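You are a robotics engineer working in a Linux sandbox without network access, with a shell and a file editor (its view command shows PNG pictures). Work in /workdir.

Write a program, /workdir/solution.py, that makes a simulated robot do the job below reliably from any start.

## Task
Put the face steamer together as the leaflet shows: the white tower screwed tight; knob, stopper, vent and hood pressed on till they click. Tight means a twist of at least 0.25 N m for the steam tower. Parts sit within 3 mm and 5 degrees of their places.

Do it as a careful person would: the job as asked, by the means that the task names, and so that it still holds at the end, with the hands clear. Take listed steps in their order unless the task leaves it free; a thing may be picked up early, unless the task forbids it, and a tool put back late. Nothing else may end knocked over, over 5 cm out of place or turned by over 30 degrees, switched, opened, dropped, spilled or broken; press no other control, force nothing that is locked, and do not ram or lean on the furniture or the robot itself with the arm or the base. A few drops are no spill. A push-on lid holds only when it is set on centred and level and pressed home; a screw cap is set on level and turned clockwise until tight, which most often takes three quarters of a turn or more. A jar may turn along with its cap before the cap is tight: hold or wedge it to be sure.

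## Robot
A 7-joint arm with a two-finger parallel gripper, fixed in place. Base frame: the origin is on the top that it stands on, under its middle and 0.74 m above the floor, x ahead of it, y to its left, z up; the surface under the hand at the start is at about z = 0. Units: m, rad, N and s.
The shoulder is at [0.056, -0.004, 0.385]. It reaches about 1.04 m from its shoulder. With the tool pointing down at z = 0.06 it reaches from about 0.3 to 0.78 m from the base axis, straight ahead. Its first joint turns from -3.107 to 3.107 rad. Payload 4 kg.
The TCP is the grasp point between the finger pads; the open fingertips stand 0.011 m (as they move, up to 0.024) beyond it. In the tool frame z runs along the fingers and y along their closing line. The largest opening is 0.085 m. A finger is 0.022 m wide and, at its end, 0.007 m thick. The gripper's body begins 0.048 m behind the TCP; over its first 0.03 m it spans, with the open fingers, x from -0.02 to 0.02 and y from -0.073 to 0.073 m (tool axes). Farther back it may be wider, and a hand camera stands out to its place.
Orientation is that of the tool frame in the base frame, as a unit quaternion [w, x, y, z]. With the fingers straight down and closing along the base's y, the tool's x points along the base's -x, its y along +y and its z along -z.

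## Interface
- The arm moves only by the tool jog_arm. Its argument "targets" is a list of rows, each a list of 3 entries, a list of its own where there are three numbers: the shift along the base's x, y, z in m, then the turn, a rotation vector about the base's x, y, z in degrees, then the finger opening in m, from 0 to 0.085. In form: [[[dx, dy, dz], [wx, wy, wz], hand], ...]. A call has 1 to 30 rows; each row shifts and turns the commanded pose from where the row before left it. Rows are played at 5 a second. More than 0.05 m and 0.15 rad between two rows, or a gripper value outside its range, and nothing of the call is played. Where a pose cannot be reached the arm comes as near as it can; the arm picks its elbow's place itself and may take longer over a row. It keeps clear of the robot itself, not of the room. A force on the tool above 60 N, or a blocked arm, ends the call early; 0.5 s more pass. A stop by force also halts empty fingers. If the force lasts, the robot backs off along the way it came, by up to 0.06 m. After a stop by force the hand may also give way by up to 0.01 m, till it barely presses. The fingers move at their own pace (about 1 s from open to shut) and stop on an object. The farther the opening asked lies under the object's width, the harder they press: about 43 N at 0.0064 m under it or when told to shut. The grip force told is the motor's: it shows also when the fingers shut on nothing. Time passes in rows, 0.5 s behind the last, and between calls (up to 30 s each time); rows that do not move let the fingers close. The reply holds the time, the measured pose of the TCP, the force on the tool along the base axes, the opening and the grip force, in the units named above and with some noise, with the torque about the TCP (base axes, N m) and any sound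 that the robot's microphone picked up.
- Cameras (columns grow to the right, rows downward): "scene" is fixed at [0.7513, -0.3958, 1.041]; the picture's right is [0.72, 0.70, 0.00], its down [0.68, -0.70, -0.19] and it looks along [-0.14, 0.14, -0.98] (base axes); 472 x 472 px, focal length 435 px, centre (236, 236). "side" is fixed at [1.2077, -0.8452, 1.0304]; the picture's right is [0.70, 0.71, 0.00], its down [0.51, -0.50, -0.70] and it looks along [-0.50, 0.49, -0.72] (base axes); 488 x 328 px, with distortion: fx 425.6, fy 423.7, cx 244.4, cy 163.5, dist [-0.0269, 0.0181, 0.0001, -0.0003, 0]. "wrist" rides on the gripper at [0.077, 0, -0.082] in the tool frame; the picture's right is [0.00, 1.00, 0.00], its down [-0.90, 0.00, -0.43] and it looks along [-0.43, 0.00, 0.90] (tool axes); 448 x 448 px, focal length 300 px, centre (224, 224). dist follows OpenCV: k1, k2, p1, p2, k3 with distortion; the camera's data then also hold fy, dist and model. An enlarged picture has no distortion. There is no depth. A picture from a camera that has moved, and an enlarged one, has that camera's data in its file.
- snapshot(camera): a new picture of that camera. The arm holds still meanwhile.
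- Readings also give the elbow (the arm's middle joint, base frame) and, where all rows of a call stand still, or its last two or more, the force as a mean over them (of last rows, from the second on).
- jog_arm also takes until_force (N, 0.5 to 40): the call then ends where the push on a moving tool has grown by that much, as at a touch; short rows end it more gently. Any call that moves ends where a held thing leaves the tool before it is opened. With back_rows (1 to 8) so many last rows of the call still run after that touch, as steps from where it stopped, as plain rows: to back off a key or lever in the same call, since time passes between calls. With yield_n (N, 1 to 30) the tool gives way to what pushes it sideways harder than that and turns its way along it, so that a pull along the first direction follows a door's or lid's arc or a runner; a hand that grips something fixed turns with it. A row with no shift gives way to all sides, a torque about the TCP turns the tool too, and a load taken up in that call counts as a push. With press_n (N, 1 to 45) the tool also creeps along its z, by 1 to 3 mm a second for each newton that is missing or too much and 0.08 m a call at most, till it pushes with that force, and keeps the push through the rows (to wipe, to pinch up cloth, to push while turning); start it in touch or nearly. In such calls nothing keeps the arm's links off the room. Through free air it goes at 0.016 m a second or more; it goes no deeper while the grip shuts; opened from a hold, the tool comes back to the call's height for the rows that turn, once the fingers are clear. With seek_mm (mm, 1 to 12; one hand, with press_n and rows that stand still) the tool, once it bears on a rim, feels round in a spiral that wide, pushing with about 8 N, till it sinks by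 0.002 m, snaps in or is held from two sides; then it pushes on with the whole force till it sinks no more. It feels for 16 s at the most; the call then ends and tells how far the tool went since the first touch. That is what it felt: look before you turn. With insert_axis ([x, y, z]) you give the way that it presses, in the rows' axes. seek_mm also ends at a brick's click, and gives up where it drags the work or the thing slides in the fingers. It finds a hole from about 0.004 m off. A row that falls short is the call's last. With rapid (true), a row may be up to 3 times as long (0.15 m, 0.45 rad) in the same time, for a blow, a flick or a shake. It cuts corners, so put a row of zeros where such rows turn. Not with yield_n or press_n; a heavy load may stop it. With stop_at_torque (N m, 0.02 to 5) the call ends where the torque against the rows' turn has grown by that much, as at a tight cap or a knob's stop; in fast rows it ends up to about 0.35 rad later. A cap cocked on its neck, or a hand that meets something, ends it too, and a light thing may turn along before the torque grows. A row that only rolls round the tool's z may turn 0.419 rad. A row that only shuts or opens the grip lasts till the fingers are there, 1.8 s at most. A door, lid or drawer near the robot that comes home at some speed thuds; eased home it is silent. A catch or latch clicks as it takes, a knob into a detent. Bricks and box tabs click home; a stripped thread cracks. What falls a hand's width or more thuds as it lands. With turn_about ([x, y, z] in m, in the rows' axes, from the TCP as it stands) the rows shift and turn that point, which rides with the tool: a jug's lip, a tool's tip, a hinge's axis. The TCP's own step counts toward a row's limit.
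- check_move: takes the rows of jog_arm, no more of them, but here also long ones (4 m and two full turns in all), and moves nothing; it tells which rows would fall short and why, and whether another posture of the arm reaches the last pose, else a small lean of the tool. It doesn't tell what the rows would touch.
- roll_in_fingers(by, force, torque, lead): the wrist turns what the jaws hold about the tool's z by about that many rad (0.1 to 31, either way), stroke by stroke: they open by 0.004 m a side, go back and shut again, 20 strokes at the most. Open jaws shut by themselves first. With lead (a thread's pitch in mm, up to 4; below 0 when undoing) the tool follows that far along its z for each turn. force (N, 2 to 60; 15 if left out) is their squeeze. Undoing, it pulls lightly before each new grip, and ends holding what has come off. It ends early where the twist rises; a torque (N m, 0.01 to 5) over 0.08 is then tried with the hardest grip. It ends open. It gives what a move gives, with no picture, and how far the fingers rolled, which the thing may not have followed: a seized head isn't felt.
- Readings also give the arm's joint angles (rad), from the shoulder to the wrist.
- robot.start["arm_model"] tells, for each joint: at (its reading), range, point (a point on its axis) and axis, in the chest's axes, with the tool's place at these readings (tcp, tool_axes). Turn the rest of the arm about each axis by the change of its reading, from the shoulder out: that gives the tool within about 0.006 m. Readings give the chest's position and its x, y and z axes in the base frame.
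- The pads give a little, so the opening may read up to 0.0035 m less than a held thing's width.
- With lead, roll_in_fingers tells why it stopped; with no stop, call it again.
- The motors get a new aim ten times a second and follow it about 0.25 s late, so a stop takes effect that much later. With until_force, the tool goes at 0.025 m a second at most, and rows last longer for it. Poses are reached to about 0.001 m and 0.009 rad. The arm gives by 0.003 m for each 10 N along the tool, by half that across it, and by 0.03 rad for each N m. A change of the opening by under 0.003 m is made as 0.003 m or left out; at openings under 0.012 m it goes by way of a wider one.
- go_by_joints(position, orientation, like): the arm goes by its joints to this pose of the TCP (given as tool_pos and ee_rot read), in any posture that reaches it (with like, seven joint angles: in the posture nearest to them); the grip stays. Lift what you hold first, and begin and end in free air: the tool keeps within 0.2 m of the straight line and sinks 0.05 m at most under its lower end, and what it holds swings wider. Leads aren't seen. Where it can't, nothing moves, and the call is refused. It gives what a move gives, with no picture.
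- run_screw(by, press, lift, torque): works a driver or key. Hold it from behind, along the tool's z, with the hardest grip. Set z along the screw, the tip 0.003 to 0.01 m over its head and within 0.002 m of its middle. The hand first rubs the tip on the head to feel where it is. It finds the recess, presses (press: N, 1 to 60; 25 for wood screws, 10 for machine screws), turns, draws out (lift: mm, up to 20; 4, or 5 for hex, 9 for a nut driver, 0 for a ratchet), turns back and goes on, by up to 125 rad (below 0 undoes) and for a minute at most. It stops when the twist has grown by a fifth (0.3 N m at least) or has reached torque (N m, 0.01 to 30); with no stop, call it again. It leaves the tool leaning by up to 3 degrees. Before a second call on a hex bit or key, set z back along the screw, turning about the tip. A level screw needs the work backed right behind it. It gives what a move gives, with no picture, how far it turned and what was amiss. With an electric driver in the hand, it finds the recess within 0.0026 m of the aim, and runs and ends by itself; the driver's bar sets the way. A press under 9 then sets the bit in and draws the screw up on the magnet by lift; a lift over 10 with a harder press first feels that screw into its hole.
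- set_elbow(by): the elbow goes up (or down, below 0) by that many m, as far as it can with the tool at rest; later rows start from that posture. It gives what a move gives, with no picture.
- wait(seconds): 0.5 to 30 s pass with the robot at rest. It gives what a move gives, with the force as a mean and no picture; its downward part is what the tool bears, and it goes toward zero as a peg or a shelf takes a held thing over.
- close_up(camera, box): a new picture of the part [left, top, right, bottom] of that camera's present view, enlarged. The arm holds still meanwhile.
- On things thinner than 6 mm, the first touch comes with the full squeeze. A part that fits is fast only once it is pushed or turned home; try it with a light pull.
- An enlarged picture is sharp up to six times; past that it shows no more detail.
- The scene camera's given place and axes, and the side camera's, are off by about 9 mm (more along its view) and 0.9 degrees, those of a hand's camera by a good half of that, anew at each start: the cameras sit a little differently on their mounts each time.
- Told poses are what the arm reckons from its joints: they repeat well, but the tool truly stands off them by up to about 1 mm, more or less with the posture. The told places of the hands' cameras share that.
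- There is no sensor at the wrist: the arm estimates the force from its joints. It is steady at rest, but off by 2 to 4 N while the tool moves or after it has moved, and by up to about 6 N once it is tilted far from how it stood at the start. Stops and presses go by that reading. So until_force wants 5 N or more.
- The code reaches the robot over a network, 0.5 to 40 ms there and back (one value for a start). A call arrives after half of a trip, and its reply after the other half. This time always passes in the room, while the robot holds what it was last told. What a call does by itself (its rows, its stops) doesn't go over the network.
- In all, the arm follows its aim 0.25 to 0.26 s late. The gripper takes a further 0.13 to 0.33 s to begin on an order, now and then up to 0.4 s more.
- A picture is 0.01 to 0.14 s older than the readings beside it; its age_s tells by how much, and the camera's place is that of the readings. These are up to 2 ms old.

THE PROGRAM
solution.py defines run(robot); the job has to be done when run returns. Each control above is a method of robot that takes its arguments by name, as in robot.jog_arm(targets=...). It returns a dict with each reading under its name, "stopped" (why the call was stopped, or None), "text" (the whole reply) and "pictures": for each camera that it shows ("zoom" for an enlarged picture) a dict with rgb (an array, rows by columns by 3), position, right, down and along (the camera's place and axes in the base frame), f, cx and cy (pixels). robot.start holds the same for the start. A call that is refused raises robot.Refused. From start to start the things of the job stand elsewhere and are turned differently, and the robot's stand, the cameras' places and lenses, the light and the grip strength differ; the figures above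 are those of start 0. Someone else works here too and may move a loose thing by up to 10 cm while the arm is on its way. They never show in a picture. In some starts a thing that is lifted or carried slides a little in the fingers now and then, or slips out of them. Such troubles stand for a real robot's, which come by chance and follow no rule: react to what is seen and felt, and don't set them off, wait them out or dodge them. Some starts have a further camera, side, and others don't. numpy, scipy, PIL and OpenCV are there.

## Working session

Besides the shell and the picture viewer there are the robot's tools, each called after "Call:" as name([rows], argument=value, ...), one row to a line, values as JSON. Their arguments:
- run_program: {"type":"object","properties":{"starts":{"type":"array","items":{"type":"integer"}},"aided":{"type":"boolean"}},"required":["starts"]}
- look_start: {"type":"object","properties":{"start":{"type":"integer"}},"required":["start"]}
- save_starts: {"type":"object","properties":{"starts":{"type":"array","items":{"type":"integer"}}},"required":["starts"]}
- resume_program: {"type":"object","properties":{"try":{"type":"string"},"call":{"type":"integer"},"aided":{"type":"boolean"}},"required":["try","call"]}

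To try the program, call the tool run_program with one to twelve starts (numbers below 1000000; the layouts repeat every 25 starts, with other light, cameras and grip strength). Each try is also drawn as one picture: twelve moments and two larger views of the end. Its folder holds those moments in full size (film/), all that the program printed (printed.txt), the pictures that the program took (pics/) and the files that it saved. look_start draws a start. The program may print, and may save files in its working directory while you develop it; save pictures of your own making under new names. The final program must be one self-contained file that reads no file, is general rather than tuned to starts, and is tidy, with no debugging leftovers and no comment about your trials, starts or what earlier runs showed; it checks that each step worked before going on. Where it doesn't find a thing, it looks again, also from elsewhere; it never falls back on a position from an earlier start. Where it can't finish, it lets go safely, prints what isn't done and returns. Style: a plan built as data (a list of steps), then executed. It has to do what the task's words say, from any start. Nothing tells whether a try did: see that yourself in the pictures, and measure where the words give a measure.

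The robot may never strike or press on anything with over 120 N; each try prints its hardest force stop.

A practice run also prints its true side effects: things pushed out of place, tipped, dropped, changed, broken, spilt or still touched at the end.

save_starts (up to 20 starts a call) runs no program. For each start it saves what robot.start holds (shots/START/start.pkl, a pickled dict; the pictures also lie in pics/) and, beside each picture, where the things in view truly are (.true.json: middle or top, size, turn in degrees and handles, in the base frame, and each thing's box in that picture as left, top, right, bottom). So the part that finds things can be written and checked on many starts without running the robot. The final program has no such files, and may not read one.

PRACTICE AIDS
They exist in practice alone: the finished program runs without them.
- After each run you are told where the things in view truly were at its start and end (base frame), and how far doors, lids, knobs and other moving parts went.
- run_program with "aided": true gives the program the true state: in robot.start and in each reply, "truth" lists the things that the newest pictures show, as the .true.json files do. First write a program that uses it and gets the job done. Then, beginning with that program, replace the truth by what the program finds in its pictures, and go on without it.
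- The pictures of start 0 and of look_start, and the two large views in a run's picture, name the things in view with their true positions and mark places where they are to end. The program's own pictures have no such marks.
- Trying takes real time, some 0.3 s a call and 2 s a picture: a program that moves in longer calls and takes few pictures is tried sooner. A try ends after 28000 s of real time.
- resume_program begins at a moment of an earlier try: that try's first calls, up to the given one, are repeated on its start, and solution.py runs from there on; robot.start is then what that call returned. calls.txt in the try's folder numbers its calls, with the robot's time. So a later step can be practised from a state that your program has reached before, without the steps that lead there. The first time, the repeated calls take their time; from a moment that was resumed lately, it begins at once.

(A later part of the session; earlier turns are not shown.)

```bash
cd /workdir; python3 w/rep.py 031
```

```text
== 031_start1 survey[63] knob[106] put filt[185] seal[244] put Mz0.95 towe[370] cup[397] wick[427] tank[451] stop[488] vent[525] hood[562]
   [119] BACK OFF the arm did not get where it should (stopped in row 9: the held thing left the tool; the commanded pose is now the measured one)
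   [119] ['heard: thud', 'stopped in row 9: the held thing left the tool; the commanded pose is now the measured one']
   [265] hold tower [0.56 1. ] 0.66 slid [ 0.5 0. -1.2] [-0. 0.2 0. ] err[0 1 1] tilt1/0 foot 106.0 [0.105, 0.179] 0.0529 38.3
   [284] hold tower [0.5 0.89] 0.67 slid [0.4 0. 1.1] [0. 0.7 0. ] err[ 0 0 -1] tilt1/1 foot 106.3 [0.107, 0.181] 0.0524 35.4
   [289] hold tower [0.57 0.89] 0.67 slid [ 0.2 -0. -0.3] [0. 0.8 0. ] err[0 1 0] tilt1/0 foot 65.6 [0.066, 0.14] 0.0524 35.0
   [540] hold hood [0.66 0.47] 0.64 slid [0.1 0. 0.6] [ 0. -0.2 0. ] err[ 0 0 -1] tilt1/1 foot 171.3 [0.171, 0.239] 0.0037 52.3
   [545] hold hood [0.6 0.35] 0.64 slid [ 0.3 -0. -0.8] [-0. 0.3 -0. ] err[0 0 0] tilt0/0 foot 127.7 [0.128, 0.194] 0.0037 53.0
== 031_start10 survey[77] knob[114] filt[158] seal[210] put Mz0.73 towe[341] cup[367] put put put
   [377] BACK OFF the fingers did not close on it as they should
   [391] BACK OFF the fingers did not close on it as they should
   [406] BACK OFF the fingers did not close on it as they should
   [421] BACK OFF the fingers did not close on it as they should
   [436] BACK OFF the fingers did not close on it as they should
   [488] BACK OFF the fingers did not close on it as they should
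   [521] BACK OFF the fingers did not close on it as they should
   [536] BACK OFF the fingers did not close on it as they should
knob: in place
filter: in place
seal: in place
tower: in place
cup: in place
wick: the fingers did not close on it as they should
wick: the fingers did not close on it as they should
wick: the fingers did not close on it as they should
wick: the fingers did not close on it as they should
wick: the fingers did not close on it as they should
wick: the fingers did not close on it as they should
wick: the fingers did not close on it as they should
wick: the fingers did not close on it as they should
Stopped: the fingers did not close on it as they should. Not fitted: wick, tank, stopper, vent, hood.

== 031_start2 survey[58] knob[96] filt[138] seal[192] put Mz0.75 towe[335] cup[363] wick[389] tank[415] stop[454] vent[493] hood[534]
   [33] confirm hood False [0.46 1. ] err[0 1 0] tilt0/0
   [110] hold filter [0.58 0.73] 0.78 slid [ 0.1 0. -2. ] [-0. -0.1 -0. ] err[ 0 -1 1] tilt1/0 foot 109.1 [0.108, 0.166] 0.0119 28.2
   [116] hold filter [0.63 0.57] 0.78 slid [0.1 0. 0.6] [ 0. -0.8 -0. ] err[ 1 -1 1] tilt1/0 foot 63.5 [0.062, 0.12] 0.0119 27.6
   [123] on seat filter [0. 0.] z 61.5 tilt 0.5 true [0.062, 0.12] 0
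   [161] hold seal [0.43 0.64] 0.54 slid [-1.5 0. -0.6] [-0. -3.9 0. ] err[-1 1 0] tilt3/3 foot 69.6 [0.068, 0.08] 0.0081 42.8
   [207] BACK OFF the arm did not get where it should (stopped in row 10: the held thing left the tool; the commanded pose is now the measured one)
   [207] ['heard: thud', 'stopped in row 10: the held thing left the tool; the commanded pose is now the measured one']
   [513] hold hood [0.65 0.4 ] 0.76 slid [-0. -0. -0.9] [ 0. 0.2 -0. ] err[ 0 -1 0] tilt0/1 foot 128.9 [0.127, 0.196] 0.0035 38.2
== 031_start3 survey[60] knob[101] filt[143] seal[200] put Mz0.81 towe[516] cup[543] wick[568] tank[592] stop[629] vent[665] hood[705]
   [219] hold tower [0.64 0.94] 0.72 slid [-0.2 0. 0.8] [-0. -0.7 0. ] err[ 1 -1 0] tilt1/1 foot 105.5 [0.105, 0.181] 0.0528 49.6
   [239] hold tower [0.56 0.83] 0.7 slid [1.3 0. 0.4] [ 0. 0.7 -0. ] err[ 0 0 -1] tilt1/0 foot 106.2 [0.107, 0.181] 0.0524 49.0
   [241] BACK OFF the base is no longer where it was
   [260] confirm base True [0.55 0.63] err[-56 14] tilt0/0
   [266] BACK OFF the base has been moved
   [270] hold tower [0.6 0.81] 0.7 slid [-0.6 -0. -1.2] [-0. -0.7 0. ] err[ 0 -1 1] tilt1/1 foot 107.6 [0.107, 0.181] 0.0524 48.5
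   [272] BACK OFF the base is no longer where it was
   [276] confirm base False [0.32 0.96] err[0 0] tilt0/0
   [289] confirm base True [0.54 0.63] err[-56 14] tilt0/0
   [292] BACK OFF the base has been moved
   [322] BACK OFF the base is no longer where it was
   [338] confirm base True [0.54 0.63] err[-56 14] tilt0/0
   [340] BACK OFF the base has been moved
   [344] confirm base False [0.42 0.83] err[0 0] tilt0/0
   ... 17
== 031_start5 survey[185] knob[228] filt[268] seal[319] put Mz0.42 towe[557] cup[581] wick[606] tank[632] stop[669] vent[711] hood[767]
   [474] seat [0.36 0.57] err[0 0] tilt0/0
   [654] hold stopper [0.51 0.77] 0.65 slid [-1.3 0. 0.1] [ 0. -1.2 -0. ] err[ 0 -1 0] tilt1/0 foot 111.7 [0.112, 0.132] 0.0297 43.0
   [694] hold vent [0.6 0.91] 0.6 slid [-1.2 -0. 0.4] [ 0. -3.3 0. ] err[-1 -1 0] tilt3/2 foot 123.1 [0.122, 0.16] 0.0508 41.9
   [724] BACK OFF the arm did not get where it should (stopped in row 1: the held thing left the tool; the commanded pose is now the measured one)
== 031_start8 survey[77] knob[114] filt[156] seal[209] put Mz0.47 towe[340] cup[366] wick[392] tank[419] stop[455] vent[493] hood[531]
   [38] confirm tower True [0.78 0.4 ] err[-499 101 0] tilt90/91
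   [41] confirm cup False [0.55 0.61] err[ 0 -1 0] tilt0/0
   [406] hold tank [0.61 0.9 ] 0.78 slid [-0.3 -0. -0.9] [ 0. -0.1 -0. ] err[0 0 0] tilt0/0 foot 168.4 [0.168, 0.26] 0.0499 54.2
   [434] hold stopper [0.6 0.75] 0.74 slid [-1. 0. 0.2] [ 0. 0.3 -0. ] err[0 0 0] tilt0/0 foot 167.5 [0.167, 0.188] 0.0288 34.9
```

```bash
cd /workdir; ls; ls w w/src w/dev; wc -l w/src/*; cat w/build.py
```

```text
pics
runs
shots
solution.py
start0
w
w:
a.png
b.png
build.py
cal0.py
cal1.py
cal2.py
data.py
dev
lamp.py
lib0.py
mont.py
rep.py
say.sh
src
t.py
t1.py
t2.py
t3.py
t4.py
vis0.py
x8.pkl
x8b.pkl
yaw

w/dev:
col1.py
common.py
exp1.py
exp10.py
exp11.py
exp12.py
exp13.py
exp14.py
exp2.py
exp3.py
exp4.py
exp5.py
exp6.py
exp7.py
exp8.py
exp9.py
first8.py
only_survey.py
watch.py

w/src:
1_geometry.py
2_shapes.py
3_vision.py
3b_detect.py
4_arm.py
5_cell.py
6_survey.py
7_job.py
  186 w/src/1_geometry.py
  254 w/src/2_shapes.py
  206 w/src/3_vision.py
  135 w/src/3b_detect.py
  158 w/src/4_arm.py
  170 w/src/5_cell.py
  189 w/src/6_survey.py
  507 w/src/7_job.py
 1805 total
"""python3 w/build.py [extra dev files...] : concatenates src into solution.py"""
import sys, glob
parts=sorted(glob.glob('/workdir/w/src/*.py'))
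args=sys.argv[1:]
out='/workdir/solution.py'
if args and args[0].startswith('-o'): out=args.pop(0)[2:]
open(out,'w').write(''.join(open(p).read() for p in parts+args))
```

```bash
cd /workdir; cat w/src/1_geometry.py w/src/2_shapes.py
```

```text
"""Put the face steamer together as its leaflet shows.

The things are found by matching models of their shapes to the edges and colours in the pictures.
Grasps and paths are chosen against those models, and PLAN lists the leaflet's steps.
Lengths are in metres, except in the tables of shapes, which are in millimetres.
"""
import contextlib
import heapq
import itertools
import re
from collections import namedtuple
from functools import cached_property, lru_cache

import cv2
import numpy as np
from scipy.spatial.transform import Rotation

MM = 0.001
DEG = np.pi / 180
UP = np.array([0.0, 0.0, 1.0])


class Setback(Exception):
    """Something did not work as planned; the step may be tried again."""


# ------------------------------------------------------------------------------------- geometry

def norm(v):
    return np.linalg.norm(v, axis=-1)


def unit(v):
    return v / np.maximum(norm(v), 1e-12)[..., None]


def wrap(angle):
    return (angle + np.pi) % (2 * np.pi) - np.pi


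def turn(vector):
    return Rotation.from_rotvec(vector).as_matrix()


def turn_between(R_from, R_to):
    return Rotation.from_matrix(R_to @ R_from.T).as_rotvec()


def about_z(angle):
    c, s = np.cos(angle), np.sin(angle)
    return np.array([[c, -s, 0], [s, c, 0], [0, 0, 1]])


def about_y(angle):
    c, s = np.cos(angle), np.sin(angle)
    return np.array([[c, 0, s], [0, 1, 0], [-s, 0, c]])


def swing_to(axis):
    """The shortest turn, as a rotation vector, that takes the z axis to this one."""
    side = np.cross(UP, axis)
    return unit(side) * np.arctan2(norm(side), axis[2])


class Pose(namedtuple("Pose", "p R")):
    """A place and an orientation."""

    def out(self, points):
        return points @ self.R.T + self.p

    def into(self, points):
        return (points - self.p) @ self.R

    def times(self, other):
        return Pose(self.out(other.p), self.R @ other.R)

    def inverse(self):
        return Pose(-self.p @ self.R, self.R.T)

    def shifted(self, shift):
        return Pose(self.p + shift, self.R)

    def turned(self, vector, centre):
        R = turn(vector)
        return Pose(centre + R @ (self.p - centre), R @ self.R)


def sample(image, u, v):
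    """The image's interpolated values at columns u and rows v."""
    shape, count = u.shape + image.shape[2:], u.size
    if count == 0:
        return np.zeros(shape, np.float32)
    width = min(count, 4096)
    maps = [np.resize(a.astype(np.float32), (-(-count // width), width)) for a in (u, v)]
    values = cv2.remap(image, *maps, cv2.INTER_LINEAR, borderMode=cv2.BORDER_REPLICATE)
    return values.reshape((-1,) + image.shape[2:])[:count].reshape(shape)


def box_distance(points, centre, half):
    over = np.abs(points - centre) - half
    return norm(np.maximum(over, 0)) + np.minimum(over.max(-1), 0)


def level_grid(half_x, half_y, step):
    """Rows of points at z = 0 round the origin."""
    x, y = np.meshgrid(*(np.arange(-round(half / step), round(half / step) + 1) * step
                         for half in (half_x, half_y)))
    return np.stack([x, y, 0 * x], -1)


def box_surface(counts):
    """Points on the box from -1 to 1, so many along each axis."""
    grid = np.array(list(itertools.product(*(np.linspace(-1, 1, count) for count in counts))))
    return grid[np.abs(grid).max(1) == 1]


def line_points(a, b, step):
    """Points along a straight edge, and its direction at each."""
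    count = max(1, int(norm(b - a) / step))
    share = (np.arange(count)[:, None] + 0.5) / count
    return a + (b - a) * share, np.tile(unit(b - a), (count, 1))


def ring_points(radius, height, step):
    """Points round a level circle, and its direction at each."""
    angle = np.linspace(0, 2 * np.pi, max(8, int(2 * np.pi * radius / step)), endpoint=False)
    c, s = np.cos(angle), np.sin(angle)
    return np.stack([radius * c, radius * s, 0 * c + height], 1), np.stack([-s, c, 0 * c], 1)


def joined(pieces):
    return tuple(np.vstack(column) for column in zip(*pieces))


class Lathe:
    """A round shape: a (radius, height) profile, listed anticlockwise, and lines painted on it."""

    CELL = 0.00025
    RIM = 0.004

    def __init__(self, profile, lines=()):
        start = np.array(profile, float) * MM
        end = np.roll(start, -1, 0)
        normal = unit(end - start)[:, ::-1] * [1, -1]
        sharp = ((normal * np.roll(normal, 1, 0)).sum(1) < 0.9) & (start[:, 0] > 0)
        self.rings = np.vstack([start[sharp], np.reshape(lines, (-1, 2)) * MM])
        self.walls = [wall for wall in zip(start, end, normal) if wall[0][0] + wall[1][0] > 0]
        self.radius, self.height = start.max(0)
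        self.centre = UP * self.height / 2
        self.size = np.hypot(self.radius, self.height / 2)
        self.field = self.distance_field()
        rings = [ring_points(*a + (b - a) * t, 0.005)[0] for a, b, _ in self.walls
                 for t in np.arange(0, 1, 0.005 / norm(b - a))]
        self.skin = np.vstack(rings)

    def distance_field(self):
        r, z = np.meshgrid(np.arange(0, self.radius + self.RIM, self.CELL),
                           np.arange(-self.RIM, self.height + self.RIM, self.CELL))
        grid = np.stack([r, z], -1)
        distance, inside = np.ones(r.shape), np.zeros(r.shape, bool)
        for a, b, _ in self.walls:
            share = np.clip((grid - a) @ (b - a) / norm(b - a) ** 2, 0, 1)
            distance = np.minimum(distance, norm(grid - a - share[..., None] * (b - a)))
            if a[1] != b[1]:
                crossing = a[0] + (z - a[1]) / (b[1] - a[1]) * (b[0] - a[0])
                inside ^= ((a[1] > z) != (b[1] > z)) & (r < crossing)
        return np.where(inside, -distance, distance).astype(np.float32)

    def distance(self, points):
        u = np.hypot(points[..., 0], points[..., 1]) / self.CELL
        v = (points[..., 2] + self.RIM) / self.CELL
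        near_u, near_v = np.minimum(u, self.field.shape[1] - 1), np.clip(v, 0, len(self.field) - 1)
        return sample(self.field, near_u, near_v) + np.hypot(u - near_u, v - near_v) * self.CELL

    def outline(self, eye, step):
        """Points and directions of the edges that can show to an eye at this place."""
        pieces = [ring_points(r, z, step) for r, z in self.rings]
        away, side = max(np.hypot(eye[0], eye[1]), 1e-6), np.arctan2(eye[1], eye[0])
        for a, b, normal in self.walls:
            if normal[0] > 0.05 and norm(b - a) > step:
                cosine = (a[0] - normal[1] * (eye[2] - a[1]) / normal[0]) / away
                for sign in (-1, 1) if abs(cosine) < 1 else ():
                    plane = np.array([about_z(side + sign * np.arccos(cosine))[:, 0], UP])
                    pieces.append(line_points(a @ plane, b @ plane, step))
        return joined(pieces)


# ------------------------------------------------------------------------------------- the things

class SteamerBase:
    """A rounded box with the tank's well, the boiler's neck, the knob's shaft and the fitted parts."""

    NECK = np.array([-42, 8, 52]) * MM
    SHAFT = np.array([8, -37, 52]) * MM
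    WELL = np.array([50, 12, 28]) * MM
    ROUNDING = 0.0063
    MIDDLE = np.array([0, 0, 26.7]) * MM
    CORE = np.array([92.2, 56.2, 25.3]) * MM - ROUNDING
    centre, radius = MIDDLE, 0.108

    def __init__(self):
        self.fittings = {
            "neck": (self.NECK, Lathe([(16.4, 0), (21.2, 0), (21.2, 18.5), (19.7, 20), (17.9, 20),
                                       (16.4, 18.5)])),
            "shaft": (self.SHAFT, Lathe([(0, 0), (11.3, 0), (11.3, 0.9), (10.7, 1.5), (3, 1.5),
                                         (3, 9.5), (2.2, 10.3), (0, 10.3)]))}
        self.hollows = [
            (self.WELL, Lathe([(0, 0), (25.6, 0), (25.6, 22.5), (27.1, 24), (27.1, 27), (0, 27)])),
            (self.NECK - UP * 0.024, Lathe([(0, 0), (16.4, 0), (16.4, 27), (0, 27)]))]
        self.skin = self.MIDDLE + (self.CORE + self.ROUNDING) * box_surface((9, 6, 3))

    @property
    def height(self):
        return self.top_at(self.NECK)

    @property
    def size(self):
        return max(0.11, np.hypot(0.095, self.height - self.MIDDLE[2]))

    def top_at(self, seat):
        """How high the base, with what is fitted to it, stands at a seat."""
        return max([self.NECK[2]] + [place[2] + fitting.height for place, fitting in self.fittings.values()
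                                     if np.allclose(place[:2], seat[:2])])

    def distance(self, points):
        distance = box_distance(points, self.MIDDLE, self.CORE) - self.ROUNDING
        for place, hollow in self.hollows:
            distance = np.maximum(distance, -hollow.distance(points - place))
        for place, fitting in self.fittings.values():
            distance = np.minimum(distance, fitting.distance(points - place))
        return distance

    def outline(self, eye, step):
        pieces = []
        for place, fitting in self.fittings.values():
            points, directions = fitting.outline(eye - place, step)
            pieces.append((points + place, directions))
        for radius, height in self.hollows[0][1].rings[:3]:
            points, directions = ring_points(radius, height, step)
            pieces.append((points + self.WELL, directions))
        axes = np.eye(3)
        for i, a, b, sign in itertools.product(range(3), (-1, 1), (-1, 1), (-1, 1)):
            u, v, along = axes[i - 1] * a, axes[i - 2] * b, axes[i] * self.CORE
            middle = self.MIDDLE + (u + v) * self.CORE
            sight = (eye - middle) * (1 - axes[i])
            sine = min(1, self.ROUNDING / norm(sight))
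            normal = unit(sight) * sine + sign * np.cross(axes[i], unit(sight)) * np.sqrt(1 - sine ** 2)
            if normal @ u >= 0 and normal @ v >= 0:
                middle = middle + normal * self.ROUNDING
                pieces.append(line_points(middle - along, middle + along, step))
        return joined(pieces)


class Leaflet:
    """A card on a folded stand. It faces -y, and the wall is behind it."""

    FOOT = np.array([0, -0.0965, 0])
    FACE = np.array([[0.21, 0, 0], unit(np.array([0, 0.186, 0.265])) * 0.297])
    MARGIN = 0.005
    centre, size, radius, height = UP * 0.133, 0.27, 0.23, 0.265

    def __init__(self):
        self.corners = self.on_face(np.array([(-1, 0), (1, 0), (1, 1), (-1, 1)]))
        self.skin = np.vstack([self.corners, self.corners * [1, -1, 0]])

    def on_face(self, shares):
        """Points on the card, from -1 to 1 across it and from 0 to 1 up it."""
        return self.FOOT + shares @ self.FACE

    def distance(self, points):
        x, y, z = np.moveaxis(points, -1, 0)
        front = (points - self.FOOT) @ unit(np.cross(*self.FACE))
        card = np.max([np.abs(x) - self.FACE[0, 0], front, z - self.height, self.FOOT[1] - y], 0)
        return np.minimum(card, 0.01 - self.FOOT[1] - y) - self.MARGIN

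    def outline(self, eye, step):
        return joined([line_points(a, b, step) for a, b in zip(self.corners, np.roll(self.corners, 1, 0))])


SHAPES = {
    "base": SteamerBase(),
    "leaflet": Leaflet(),
    "knob": Lathe([(0, 9), (3.2, 9), (3.2, 0), (12.6, 0), (12.6, 15.9), (0, 15.9)],
                  [(6.7, 15.9), (7.9, 15.9)]),
    "filter": Lathe([(0, 0), (15.3, 0), (16, 0.7), (16, 33.3), (6, 33.3), (6, 56.8), (4.8, 58),
                     (0, 58)], [(16, 29.9)]),
    "seal": Lathe([(21.5, 0.9), (22.4, 0), (26.3, 0), (27.1, 0.8), (27.1, 7.2), (26.3, 8),
                   (22.4, 8), (21.5, 7.1)]),
    "tower": Lathe([(22.3, 0), (26.8, 0), (26.8, 62), (22, 62), (22, 74), (18.2, 74), (17, 72.8),
                    (17, 56), (22.3, 56)], [(26.8, 16.4)]),
    "cup": Lathe([(0, 0), (15.8, 0), (16.4, 0.6), (16.4, 22.2), (20.1, 22.2), (20.1, 29.9),
                  (14.5, 29.9), (13.2, 28.6), (13.2, 4), (0, 4)]),
    "wick": Lathe([(0, 0), (11.4, 0), (12.6, 1.2), (12.6, 34.8), (11.4, 36), (0, 36)]),
    "tank": Lathe([(0, 0), (24, 0), (25.2, 1.2), (25.2, 73.3), (21.6, 80.5), (13.2, 83.3),
                   (13.2, 92), (10.8, 92), (10.8, 60), (0, 60)]),
    "stopper": Lathe([(0, 0), (9.8, 0), (10.6, 0.8), (10.6, 9), (15, 9), (15, 18.5), (13.6, 19.9),
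                      (0, 19.9)]),
    "vent": Lathe([(22.4, 0), (29, 0), (29, 3), (25.4, 3), (25.4, 34), (24.4, 35), (0, 35), (0, 32),
                   (22.4, 32)]),
    "hood": Lathe([(26, 0), (29.2, 0), (29.2, 13.8), (53.2, 54), (53.2, 65.1), (52.3, 66),
                   (50.2, 66), (50.2, 53.8), (26, 13.8)]),
}

# How a part is held: its width between the pads, the band of heights that they may bear on, how far
# down the fingertips may go when it is to be fitted, the pads' distance from its axis, and by how
# much the jaws close under its width to hold it and open over its width to let it go.
Hold = namedtuple("Hold", "width low high fitting offset squeeze play")
HOLDS = {name: Hold(*np.array(values) * MM) for name, values in {
    "knob": (25.6, 2.5, 16, 3, 0, 8, 10),
    "filter": (12, 35, 58, 45, 0, 8, 10),
    "seal": (7.9, 2, 8, 3.5, 22.8, 8, 5),
    "tower": (53.6, 28, 62, 32, 0, 8, 12),
    "cup": (40, 14, 30, 23.5, 0, 8, 10),
    "wick": (25, 10, 34, 27.5, 0, 5, 10),
    "tank": (50.4, 42, 73, 48, 0, 8, 10),
    "stopper": (30, 5, 18, 10.5, 0, 8, 10),
    "vent": (50.6, 7, 33, 10, 0, 8, 12),
    "hood": (4, 55, 66, 55, 51.3, 8, 10),
}.items()}


class Thing:
    """A shape at a pose."""

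    def __init__(self, name, pose):
        self.name, self.shape, self.pose = name, SHAPES[name], pose

    @property
    def centre(self):
        return self.pose.out(self.shape.centre)

    @property
    def tilt(self):
        return np.arccos(np.clip(self.pose.R[2, 2], -1, 1))

    @property
    def skin(self):
        return self.pose.out(self.shape.skin)

    def distance(self, points):
        return self.shape.distance(self.pose.into(points))


# ------------------------------------------------------------------------------------- the robot

SHOULDER = np.array([0.06, 0.0, 0.385])
UPPER_ARM, FOREARM, WRIST_TO_TCP = 0.4208, 0.3143, 0.3095
WRIST_RANGE = (0.256, 0.722)
HEADROOM = 0.575  # the wrist stays this low, because lamps hang over the table
STAND = (np.array([-0.09, 0.0, 0.0]), np.array([0.215, 0.125, 0.1]))
CAMERA = Pose(np.array([0.077, 0.0, -0.082]),
              np.column_stack([[0, 1, 0], unit(np.array([-0.903, 0, -0.43])),
                               unit(np.array([-0.43, 0, 0.903]))]))
FINGERS_DOWN = np.diag([1.0, -1.0, -1.0])
OPEN = 0.085


def fingertip(gap):
    """How far the fingertips stand beyond the TCP."""
    return np.interp(gap / MM, (0, 12, 25, 40, 55, 70, 85),
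                     (23.9, 24.1, 23.7, 22.3, 19.8, 16.2, 10.8)) * MM


@lru_cache(None)
def hand_boxes(gap_mm):
    """The hand as boxes (centre, half size) in the tool frame; the first four are the fingers."""
    y, z = gap_mm / 2, fingertip(gap_mm * MM) / MM
    paired = [(11, y, y + 7, z - 38, z), (7.5, y + 7, y + 14, z - 46, z - 6),
              (18, y + 1, y + 14, z - 50, z - 38), (14, y + 14, y + 32, z - 60, z - 41)]
    spans = [((-x, x), sorted((s * y0, s * y1)), (z0, z1))
             for x, y0, y1, z0, z1 in paired for s in (-1, 1)]
    spans += [((-20, 20), (-70, 70), (-96, -48)), ((-38, 38), (-38, 38), (-160, -97)),
              ((36, 97), (-16, 16), (-120, -80)), ((-56, -32), (-18, 18), (-121, -81)),
              ((30, 78), (-50, 50), (-172, -133)), ((-42, 42), (-42, 42), (-350, -160))]
    spans = np.array(spans) * MM
    return list(zip(spans.mean(2), (spans[..., 1] - spans[..., 0]) / 2))


@lru_cache(None)
def hand_skin(gap_mm):
    """Points on the hand's surface, and for each whether it lies on a finger."""
    points, on_finger = [], []
    for index, (centre, half) in enumerate(hand_boxes(gap_mm)):
        step = 0.008 if index < 4 else 0.014 if index < 9 else 0.025
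        points.append(centre + half * box_surface(np.ceil(2 * half / step).astype(int) + 1))
        on_finger += [index < 4] * len(points[-1])
    return np.vstack(points), np.array(on_finger)


def bearing(point):
    """The direction of a point as seen from the arm's first joint."""
    return np.arctan2(point[1] - SHOULDER[1], point[0] - SHOULDER[0])


def tool_axes(heading, lean=0.0):
    """The tool with its camera on the side of this heading and the fingers leaning that way."""
    return about_z(heading) @ about_y(-lean) @ FINGERS_DOWN


def posture(tool):
    """The joint angles that reach this pose with the elbow up, or None."""
    wrist = tool.p - WRIST_TO_TCP * tool.R[:, 2] - SHOULDER
    span = norm(wrist)
    if not WRIST_RANGE[0] <= span <= WRIST_RANGE[1] or wrist[2] + SHOULDER[2] > HEADROOM:
        return None
    first = np.arctan2(wrist[1], wrist[0])
    elbow = np.arccos((span ** 2 - UPPER_ARM ** 2 - FOREARM ** 2) / (2 * UPPER_ARM * FOREARM))
    second = (np.arctan2(norm(wrist[:2]), wrist[2])
              - np.arctan2(FOREARM * np.sin(elbow), UPPER_ARM + FOREARM * np.cos(elbow)))
    rest = (about_z(first) @ about_y(second + elbow)).T @ tool.R @ about_z(np.pi)
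    roll = np.arctan(rest[1, 2] / (rest[0, 2] + 1e-9)) if norm(rest[:2, 2]) > 0.02 else 0.0
    rest = about_z(-roll) @ rest
    bend = np.arctan2(rest[0, 2], rest[2, 2])
    twist = -np.arctan2(rest[1, 0], rest[1, 1])
    if abs(bend) > 1.92 or abs(twist) > 2.75:
        return None
    return np.array([first, second, 0, elbow, -roll, bend, twist])


def to_polar(tool):
    """A pose as bearing, radius, height, lean (two numbers) and twist, which blend well on a path."""
    side = bearing(tool.p)
    R = about_z(-side) @ tool.R @ FINGERS_DOWN
    lean = swing_to(R[:, 2])
    twist = turn(-lean) @ R
    return np.array([side, norm((tool.p - SHOULDER)[:2]), tool.p[2], lean[0], lean[1],
                     np.arctan2(twist[1, 0], twist[0, 0])])


def from_polar(polar):
    """The pose for these polar numbers, drawn in or pushed out as far as the arm's reach demands."""
    side, radius, height, lean_x, lean_y, twist = polar
    R = turn([lean_x, lean_y, 0]) @ about_z(twist) @ FINGERS_DOWN
    back = WRIST_TO_TCP * R[:, 2]
    across = back[1] ** 2 + (height - back[2] - SHOULDER[2]) ** 2
    near, far = (back[0] + np.sqrt(max(span ** 2 - across, 0.1 ** 2))
                 for span in (WRIST_RANGE[0] + 1e-5, WRIST_RANGE[1] - 1e-5))
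    place = about_z(side) @ [np.clip(radius, near, far), 0, height] + SHOULDER * [1, 1, 0]
    return Pose(place, about_z(side) @ R)
```

```bash
cd /workdir; cat w/src/7_job.py
```

```text
# ------------------------------------------------------------------------------------- the job

# A step of the leaflet: the part, its seat on the base, the height of its foot (mm) when the hand lets
# go of it and when it is home, how it is made fast, and for a push the jaws' gap and the height on
# the part (mm) at which the fingertips bear.
Step = namedtuple("Step", "part seat let_go home finish gap bear", defaults=(0, 0))
PLAN = [
    Step("knob", SteamerBase.SHAFT, 58.5, 53.6, "click", 0, 15.9),
    Step("filter", SteamerBase.NECK, 63, 28, "push", 0, 58),
    Step("seal", SteamerBase.NECK, 69, 52, "ease", 44.5, 8),
    Step("tower", SteamerBase.NECK, 66, 60, "screw"),
    Step("cup", SteamerBase.NECK, 112, 112, "rest"),
    Step("wick", SteamerBase.NECK, 116, 116, "rest"),
    Step("tank", SteamerBase.WELL, 28, 28, "rest"),
    Step("stopper", SteamerBase.WELL, 112.5, 111, "click", 0, 19.9),
    Step("vent", SteamerBase.NECK, 123.5, 122, "click", 0, 35),
    Step("hood", SteamerBase.NECK, 128, 127, "click", 63, 30),
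]
TIGHT = 0.5  # N m; twice the twist asked for, since the arm only estimates it
ATTEMPTS = 8


class Job(Survey):
    """The steps of the assembly."""

    first_fit = first_match = None  # how the held part showed when it was taken

    def assemble(self, step):
        """Do one step, going on after a setback from wherever the part then is."""
        for attempt in range(1, ATTEMPTS + 1):
            try:
                if step.part not in SHAPES["base"].fittings:
                    self.fetch(step)
                    self.insert(step)
                getattr(self, step.finish)(step)
                self.check(step)
                return
            except Setback as setback:
                print(f"{step.part}: {setback}")
                self.back_off()
                if attempt == ATTEMPTS:
                    raise

    def back_off(self):
        """Lift the hand clear, and note it if the part has left the fingers."""
        arm = self.arm
        if self.held and not arm.holding:
            self.lost.add(self.carried().name)
            self.held = None
        with contextlib.suppress(Setback):
            arm.move(blend(arm.aim, self.above_all(arm.aim), 0.02))

    # ----- taking and laying down

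    def seated(self, step, height):
        """The step's part as it would stand on its seat at this height (mm)."""
        return Thing(step.part, Pose(self.find("base").pose.out(np.r_[step.seat[:2], height * MM]), np.eye(3)))

    def present_grasp(self):
        hold = HOLDS[self.held.name]
        return Grasp(self.in_hand.inverse(), hold.width, hold.width + hold.play, 0)

    def way_in(self, step, grasp):
        """The best way to set the part on its seat with this grasp, or None."""
        hold = HOLDS[step.part]
        fingers = grasp.tool.out(hand_skin(round(hold.width / MM))[0])
        if fingers[:, 2].min() < hold.fitting - 0.002 or grasp.tool.R[2, 2] > -0.8:
            return None
        grasp = grasp._replace(opened=hold.width + hold.play, cost=0)
        return self.best_reach([self.seated(step, step.let_go)], [grasp], placing=True)

    def free_places(self, name, tilt):
        """The part at rest on bare places among the things, where it is easily reached."""
        view, radius = self.arm.look("scene"), SHAPES[name].size
        marked = view.detail * view.uncovered(self.arm.bodies("scene") + [self.things[name].skin])
        border = cv2.convexHull(np.array(self.seen_at, np.float32)[:, :2].copy())
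        places = []
        for away, side in itertools.product(np.arange(0.36, 0.67, 0.03), np.arange(-110, 111, 4) * DEG):
            place = SHOULDER * [1, 1, 0] + about_z(side)[:, 0] * away
            disc = place + np.vstack([ring_points(radius * share, 0.01, 0.01)[0] for share in (0.3, 0.7, 1.1)])
            room = self.distance(disc, (name,), table=False).min()
            if cv2.pointPolygonTest(border, place[:2].tolist(), False) > 0 and room > 0.01:
                places.append((10 * view.read(marked, disc).mean() - 30 * room
                               + norm(place - self.things[name].centre), place))
        chosen = []
        for _, place in sorted(places, key=lambda entry: entry[0]):
            if len(chosen) < 8 and all(norm(place - other) > 0.06 for other in chosen):
                chosen.append(place)
        headings = np.arange(0, 360, 30 if tilt else 360) * DEG
        return [resting(name, place, tilt * DEG, heading) for place in chosen for heading in headings]

    def best_pick(self, part, holds, onward):
        """The way to take a part that costs least together with the onward move; or None."""
        best, lowest, tried = None, np.inf, set()
        for reach in self.reaches([part], list(holds)):
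            if reach.cost >= lowest:
                break
            key = reach.grasp.tool.p.tobytes() + reach.grasp.tool.R.tobytes()
            if key not in tried:
                tried.add(key)
                then = onward(reach.grasp)
                if then and reach.cost + then.cost < lowest:
                    best, lowest = reach, reach.cost + then.cost
        return best

    def choose_pick(self, step):
        """A way to take the part: to fit it if possible, else to set it where it can be taken better."""
        part = self.find(step.part)
        reach = self.best_pick(part, grasps(part.name, FITTING_LEANS, fitting=True),
                               lambda grasp: self.way_in(step, grasp)) if part.tilt < 0.6 else None
        for tilt in sorted(LOOKS[part.name].tilts)[:2]:
            if reach is None:
                places = self.free_places(part.name, tilt)
                reach = self.best_pick(part, grasps(part.name, ANY_LEANS),
                                       lambda grasp: self.best_reach(places, [grasp], placing=True))
        if reach is None:
            self.lost.add(part.name)
            raise Setback("there is no way to take it")
        return reach

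    def fetch(self, step):
        """Get the part into the hand, held so that it can be fitted."""
        self.find("base")
        for _ in range(4):
            if not self.held:
                self.pick(self.choose_pick(step))
            if self.way_in(step, self.present_grasp()):
                return
            self.put_down()
        raise Setback("it can't be held so that it can be fitted")

    def pick(self, reach):
        arm, part, hold = self.arm, reach.part, HOLDS[reach.part.name]
        planned = part.centre
        arm.grip = reach.grasp.opened
        self.travel(self.above_all(reach.tool.shifted(UP * reach.rise)))
        self.scan()
        if self.things[part.name] is not part or self.room(reach.tool, hold.width, (part.name,)) < -0.002:
            raise Setback("things have been moved")
        for rise in (reach.rise, 0):
            arm.lower(self.hand_on(part, reach).shifted(UP * rise))
            if not self.sight(part, self.look_at(part)) or norm(part.centre - planned) > 0.012:
                self.lost.add(part.name)
                raise Setback("it is no longer where it was")
        arm.trim(self.hand_on(part, reach), 0.001)
        arm.set_grip(hold.width + 0.004)
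        if not arm.close_on(hold.width, hold.squeeze) or not self.take_in_hand(part):
            arm.set_grip(reach.grasp.opened)
            self.lost.add(part.name)
            raise Setback("the fingers did not close on it as they should")
        arm.shift(UP * 0.03, 0.015)

    @staticmethod
    def hand_on(part, reach):
        """The tool's pose for a reach, now that the part's pose is known better."""
        tools = [spun(part.pose, angle).times(reach.grasp.tool) for angle in spins(part.pose)]
        return min(tools, key=lambda tool: norm(turn_between(tool.R, reach.tool.R)))

    def look_at(self, part):
        return self.look(part.centre, 1.3 * part.shape.size + 0.008)

    def sight(self, part, view, free=None):
        """Fit a standing or lying part's pose from close by; returns whether it is there."""
        if free is None:
            free = ON_TABLE if part.tilt > 0.3 else freedom((10, 10, 0))
        refine(part, [view], self.present(part.name), free, COARSE + FINE)
        return edge_match(part, view, self.present(part.name))[0] > 0.3

    def take_in_hand(self, part):
        """Note how a part that has just been gripped sits in the hand; returns whether it is there."""
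        tool, view, free = self.arm.tool, self.look_at(part), None
        if part.name == "wick":  # it is squeezed out of round, so its sides don't tell where it is
            part.pose = part.pose.shifted(-tool.R[:, 1] * tool.into(part.centre)[1])
            free = freedom((5, 0, 0), axes=np.column_stack([np.cross(tool.R[:, 1], UP), tool.R[:, 1], UP]))
        if not self.sight(part, view, free):
            return False
        self.held, self.in_hand = part, tool.inverse().times(part.pose)
        self.first_match, pose = self.fit_in_hand(part.pose, view)
        self.first_fit = tool.inverse().times(pose)
        return True

    def fit_in_hand(self, pose, view):
        """How well, and at which pose near this one, a picture shows the part between the pads."""
        trial, others = Thing(self.held.name, pose), self.present(self.held.name)
        refine(trial, [view], others, freedom((3, 0, 3), (0, 4, 0), self.arm.tool.R), COARSE[2:] + FINE)
        return edge_match(trial, view, others)[0], trial.pose

    def check_hold(self):
        """Compare the part with how it looked when it was taken, and follow it if it has slid."""
        part, tool = self.carried(), self.arm.tool
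        if not self.arm.holding:
            raise Setback("it has slipped out of the fingers")
        view, others = self.look_at(part), self.present(part.name)
        before = tool.times(self.first_fit)
        match, pose = self.fit_in_hand(before, view)
        pads, bar = tool.out(UP * (fingertip(self.arm.gap) - 0.008)), match + 0.1
        for swing in np.array([0, -8, 8, -18, 18, -30, 30]) * DEG if match < 0.72 * self.first_match else ():
            trial = Thing(part.name, before.turned(tool.R[:, 1] * swing, pads))
            for _, shift in best_shifts(trial, view, others, 0.014, 0.0015, tool.R.T[::2], count=2):
                fit = self.fit_in_hand(trial.pose.shifted(shift), view)
                if fit[0] > max(match, bar):
                    match, pose = fit
        if match < 0.25:
            raise Setback("it doesn't show in the fingers")
        points = view.edges(Thing(part.name, before), others, 300)[0]
        change = pose.times(before.inverse())
        slide = norm(view.project(change.out(points)) - view.project(points)) * view.pixel_size(part.centre)
        if slide.mean() > 0.0007:
            part.pose = change.times(part.pose)
            self.in_hand, self.first_fit = tool.inverse().times(part.pose), tool.inverse().times(pose)

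    def put_down(self):
        """Set the part in the hand on a bare place, upright if possible."""
        arm, part, reach = self.arm, self.held, None
        for tilt in sorted(LOOKS[part.name].tilts):
            reach = reach or self.best_reach(self.free_places(part.name, tilt), [self.present_grasp()], placing=True)
        if reach is None:
            raise Setback("there is no place to set it down")
        self.travel(self.above_all(reach.tool.shifted(UP * reach.rise)))
        self.check_hold()
        reach = self.best_reach([reach.part], [self.present_grasp()], placing=True) or reach
        arm.lower(reach.tool.shifted(UP * 0.008))
        if not arm.feel(-UP * 0.016, 6) and part.name != "wick":
            raise Setback("it did not meet the table")
        self.let_go(part.shape.height)
        part.pose = Pose(np.r_[part.pose.p[:2], reach.part.pose.p[2]], reach.part.pose.R)

    def let_go(self, rise):
        hold = HOLDS[self.carried().name]
        self.held = None
        self.arm.set_grip(hold.width + hold.play)
        self.arm.shift(UP * min(rise, 0.04), 0.015)

    # ----- fitting

    def come_over(self, step, reach):
        """Bring the hand high over a seat, and see that the base is still there."""
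        base = self.find("base")
        self.travel(self.above_all(reach.tool.shifted(UP * reach.rise)))
        self.scan()
        if "base" in self.lost or self.things["base"] is not base:
            raise Setback("the base has been moved")

    def sight_seat(self, step):
        """Fit the base's pose from close by, round a seat."""
        base = self.things["base"]
        top = np.r_[step.seat[:2], base.shape.top_at(step.seat)]
        before = base.pose.out(top)
        view, others = self.look(before, max(0.055, 1.5 * SHAPES[step.part].radius)), self.present("base")
        refine(base, [view], others, freedom((5, 5, 0), (0, 0, 1)), COARSE[1:] + FINE)
        if edge_match(base, view, others)[0] < 0.35 or norm(base.pose.out(top) - before) > 0.006:
            self.lost.add("base")
            raise Setback("the base is no longer where it was")

    def tool_over(self, step, reach, grasp, height):
        """The tool's pose, facing as in the reach, with the part over its seat at this height (mm)."""
        tool = self.seated(step, height).pose.times(grasp.tool)
        heading = turn_between(tool.R, reach.tool.R)[2]
        for _ in range(3):
            heading += turn_between(about_z(heading) @ tool.R, reach.tool.R)[2]
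        return tool.turned(UP * heading, self.seated(step, height).pose.p)

    def foot_height(self):
        return self.carried().pose.p[2] / MM

    def insert(self, step):
        """Set the part in the hand on its seat, and let go of it."""
        arm, base = self.arm, SHAPES["base"]
        reach = self.way_in(step, self.present_grasp())
        self.come_over(step, reach)
        self.check_hold()
        if not self.way_in(step, self.present_grasp()):
            raise Setback("it has slid too far in the fingers")
        top = base.top_at(step.seat) / MM
        arm.lower(self.tool_over(step, reach, self.present_grasp(), top + 12))
        self.sight_seat(step)
        over = self.tool_over(step, reach, self.present_grasp(), top + 4)
        arm.lower(over)
        arm.trim(over)
        arm.clicked = False
        for force in (6, 14, np.clip(0.5 * arm.grip_force, 14, 26)):
            if self.foot_height() > step.let_go + 1.5:
                arm.feel(UP * (step.let_go - 3 - self.foot_height()) * MM, force)
        if self.foot_height() > step.let_go + 2:
            arm.press(12, 2, seek_mm=3)
            arm.press(2, 4)
        self.check_hold()
        if self.foot_height() > step.let_go + 2.5:
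            raise Setback("it does not go onto its seat")
        height = max(self.foot_height(), step.home)
        self.note_fitted(step, height)
        self.let_go(0.03)

    def note_fitted(self, step, height):
        self.things.pop(step.part, None)
        SHAPES["base"].fittings[step.part] = (np.r_[step.seat[:2], height * MM], SHAPES[step.part])

    def rest(self, step):
        """A part that only rests on its seat needs nothing more."""

    def click(self, step):
        self.push(step)
        if not self.arm.clicked:
            raise Setback("it did not click")

    def come_to_push(self, step, reach):
        """Bring the fingertips just over a part that stands on its seat."""
        self.arm.move(blend(self.arm.aim, self.above_all(self.arm.aim), 0.02))
        self.arm.grip = reach.grasp.opened
        self.come_over(step, reach)
        self.sight_seat(step)
        top = self.see_on_seat(step).skin[:, 2].max() / MM
        over = self.tool_over(step, reach, reach.grasp, top - step.bear + 5)
        self.arm.lower(over)
        self.arm.trim(over)

    def pushed_to(self, reach):
        """The height (mm) of the foot of the part on which the fingertips bear."""
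        return self.arm.tool.times(reach.grasp.tool.inverse()).p[2] / MM

    def ways_to_push(self, step):
        holds = list(pushes(step.gap * MM, step.bear * MM))
        ways = self.reaches([self.seated(step, step.home)], holds, placing=True)
        first = next(ways, None)
        if first is None:
            raise Setback("there is no way to press on it")
        across = (way for way in ways if abs(way.tool.R[:, 1] @ first.tool.R[:, 1]) < 0.3)
        return itertools.chain([first], itertools.islice(across, 1))

    def end_push(self, step, reach):
        self.arm.press(2, 5)
        height = self.pushed_to(reach)
        self.note_fitted(step, max(height, step.home))
        self.arm.shift(UP * 0.03, 0.015)
        if height > step.home + 2:
            raise Setback(f"it stands {height - step.home:.0f} mm too high")

    def push(self, step):
        """Press on a part from above, harder and harder, till it clicks or is home."""
        arm, reach = self.arm, next(self.ways_to_push(step))
        self.come_to_push(step, reach)
        arm.feel(UP * (step.home - 5 - self.pushed_to(reach)) * MM, 6)
        for force in (15, 25, 35, 45):
            for _ in range(6):
                before = self.pushed_to(reach)
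                arm.press(force)
                if before - self.pushed_to(reach) < 1.5:
                    break
            if self.pushed_to(reach) < step.home + 1.5 and (arm.clicked or step.finish == "push"):
                break
        else:
            arm.follow([arm.aim.shifted(-UP * depth * MM) for depth in (1, 2, 3, 3, 3)])
        self.end_push(step, reach)

    def ease(self, step):
        """Work a ring down its neck a little at a time, from two sides in turn so that it can't cock."""
        arm, ways = self.arm, list(self.ways_to_push(step))
        self.come_to_push(step, ways[0])
        height, force = self.pushed_to(ways[0]) - 5, 12
        for count, reach in zip(range(12), itertools.cycle(ways)):
            if count:
                self.travel(self.above_all(reach.tool))
                over = self.tool_over(step, reach, reach.grasp, step.let_go + 4)
                arm.lower(over)
                arm.trim(over)
            goal = height - 3.5 if height > step.home + 9 else step.home - 2
            arm.feel(UP * (goal - 0.3 * force - self.pushed_to(reach)) * MM, force)
            before, height = height, self.pushed_to(reach)
            if height < step.home + 1.5:
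                break
            if before - height < 1:
                force = min(force + 7, 40)
        arm.press(force + 5)
        self.end_push(step, reach)

    def stroke(self, step):
        """Tool poses along a clockwise stroke with the fingers round the tower."""
        tower, hold, strokes = self.seated(step, step.home + 3), HOLDS[step.part], []
        angles = np.arange(0, -2 * np.pi, -2 * np.pi / 64)
        for lean in FITTING_LEANS:
            grasp = next(grasps(step.part, [lean], fitting=True))
            tools = [spun(tower.pose, angle).times(grasp.tool) for angle in angles]
            costs = np.array([strain(tool) if min(self.room(tool.shifted(UP * lift), hold.width + hold.play, over=tower)
                                                  for lift in (0, 0.04)) > 0.003 else np.inf for tool in tools])
            for first, count in itertools.product(range(64), (25, 18, 12, 8, 5)):
                arc = np.arange(first, first + count) % 64
                strokes.append((costs[arc].max() + 25 / count, grasp, [tools[index] for index in arc]))
            cost, grasp, tools = min(strokes, key=lambda entry: entry[0])
            if cost < 2:
                break
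        if cost == np.inf:
            raise Setback("there is no room to turn it")
        return Reach(cost, tower, grasp, tools[0], 0.04), tools

    def screw(self, step):
        """Turn the tower clockwise, stroke by stroke and pressing down on it, till it is tight."""
        arm, hold = self.arm, HOLDS[step.part]
        reach, tools = self.stroke(step)
        arm.grip = hold.width + hold.play
        self.come_over(step, reach)
        self.sight_seat(step)
        self.see_on_seat(step)
        turned, tight = 0.0, False
        while not tight and turned < 8 * np.pi:
            start = self.tool_over(step, reach, reach.grasp, step.home + 3)
            shift = start.p - tools[0].p
            arm.lower(start)
            arm.trim(start, 0.001)
            if not arm.close_on(hold.width, hold.squeeze):
                arm.set_grip(hold.width + hold.play)
                raise Setback("the fingers did not close on it")
            try:
                tight = self.twist([tool.shifted(shift) for tool in tools[1:]])
            finally:
                arm.press(2, 4)
                arm.set_grip(hold.width + hold.play)
            done = [tool.shifted(shift) for tool in tools[:1 + np.argmin([norm(turn_between(arm.tool.R, tool.R)) for tool in tools])]]
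            turned += max(len(done), 3) * 2 * np.pi / 64
            if not tight:
                arm.move(done[::-1])
                arm.raise_elbow()
                self.sight_seat(step)
        arm.shift(UP * 0.04, 0.015)
        if not tight:
            raise Setback("it does not get tight")
        self.note_fitted(step, step.home)

    def twist(self, tools):
        """One stroke through these poses; returns whether it ended with the tower tight."""
        arm = self.arm
        force = float(np.clip(0.4 * arm.grip_force, 12, 22))
        down = dict(press_n=force, insert_axis=[0, 0, -1])
        axis = self.seated(PLAN[3], 0).pose.p
        bias = []
        for _ in range(3):
            arm.press(force, 2)
            bias.append(arm.reading["wrist_torque"][2])
        offset = arm.aim.p - tools[0].p
        if not arm.follow([tool.shifted(offset) for tool in tools], stop_at_torque=0.35, **down):
            return False
        firm = 0
        for _ in range(14):
            arm.follow([arm.aim.turned(-UP * 0.025, axis)] * 3, **down)
            firm = firm + 1 if arm.reading["wrist_torque"][2] - np.mean(bias) > TIGHT else 0
            if firm == 2:
                return True
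        return False

    # ----- checking

    def see_on_seat(self, step):
        """A fitted part at the height and tilt that a picture shows. If it isn't there, it is lost."""
        base, (place, _) = self.things["base"], SHAPES["base"].fittings.pop(step.part)
        expected = Thing(step.part, Pose(base.pose.out(place), np.eye(3)))
        view, others = self.look(expected.centre + UP * 0.005, 1.3 * expected.shape.size + 0.012), self.present()

        def fitted(pose):
            part = Thing(step.part, pose)
            refine(part, [view], others, freedom((0.5, 0.5, 2), (3, 3, 0)), COARSE[2:] + FINE)
            return edge_match(part, view, others)[0], part

        match, part = fitted(expected.pose)
        bar = match + 0.1
        rise = base.shape.top_at(step.seat) - place[2]
        for lean in level_grid(10 * DEG, 10 * DEG, 10 * DEG).reshape(-1, 3) if match < 0.66 else ():
            trial = Thing(step.part, expected.pose.turned(lean, expected.centre).shifted(UP * rise / 2))
            for _, shift in best_shifts(trial, view, others, rise / 2 + 0.003, 0.0015, np.array([UP, 0 * UP]), 1):
                fit = fitted(trial.pose.shifted(shift))
                if fit[0] > max(match, bar):
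                    match, part = fit
        if match < 0.35:
            self.things[step.part] = part
            self.lost.add(step.part)
            raise Setback("it is not on its seat")
        self.note_fitted(step, place[2] / MM)
        return part

    def check(self, step):
        """See that a part sits at its place. One that only rests there amiss is to be taken again."""
        self.arm.move(blend(self.arm.aim, self.above_all(self.arm.aim), 0.02))
        self.sight_seat(step)
        part = self.see_on_seat(step)
        if part.pose.p[2] / MM > step.home + 4 or part.tilt > 6 * DEG:
            if step.finish == "rest":
                del SHAPES["base"].fittings[step.part]
                self.things[step.part] = part
            raise Setback("it does not sit right")
        self.note_fitted(step, step.home)
        print(f"{step.part}: in place")


def run(robot):
    SHAPES["base"] = SteamerBase()
    job, steps = Job(Arm(robot)), list(PLAN)
    try:
        job.look_round()
        while steps:
            job.assemble(steps[0])
            steps.pop(0)
    except Setback as setback:
        print(f"Stopped: {setback}. Not fitted: {', '.join(step.part for step in steps)}.")
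        with contextlib.suppress(Setback):
            if job.held:
                job.put_down()
    job.back_off()
```

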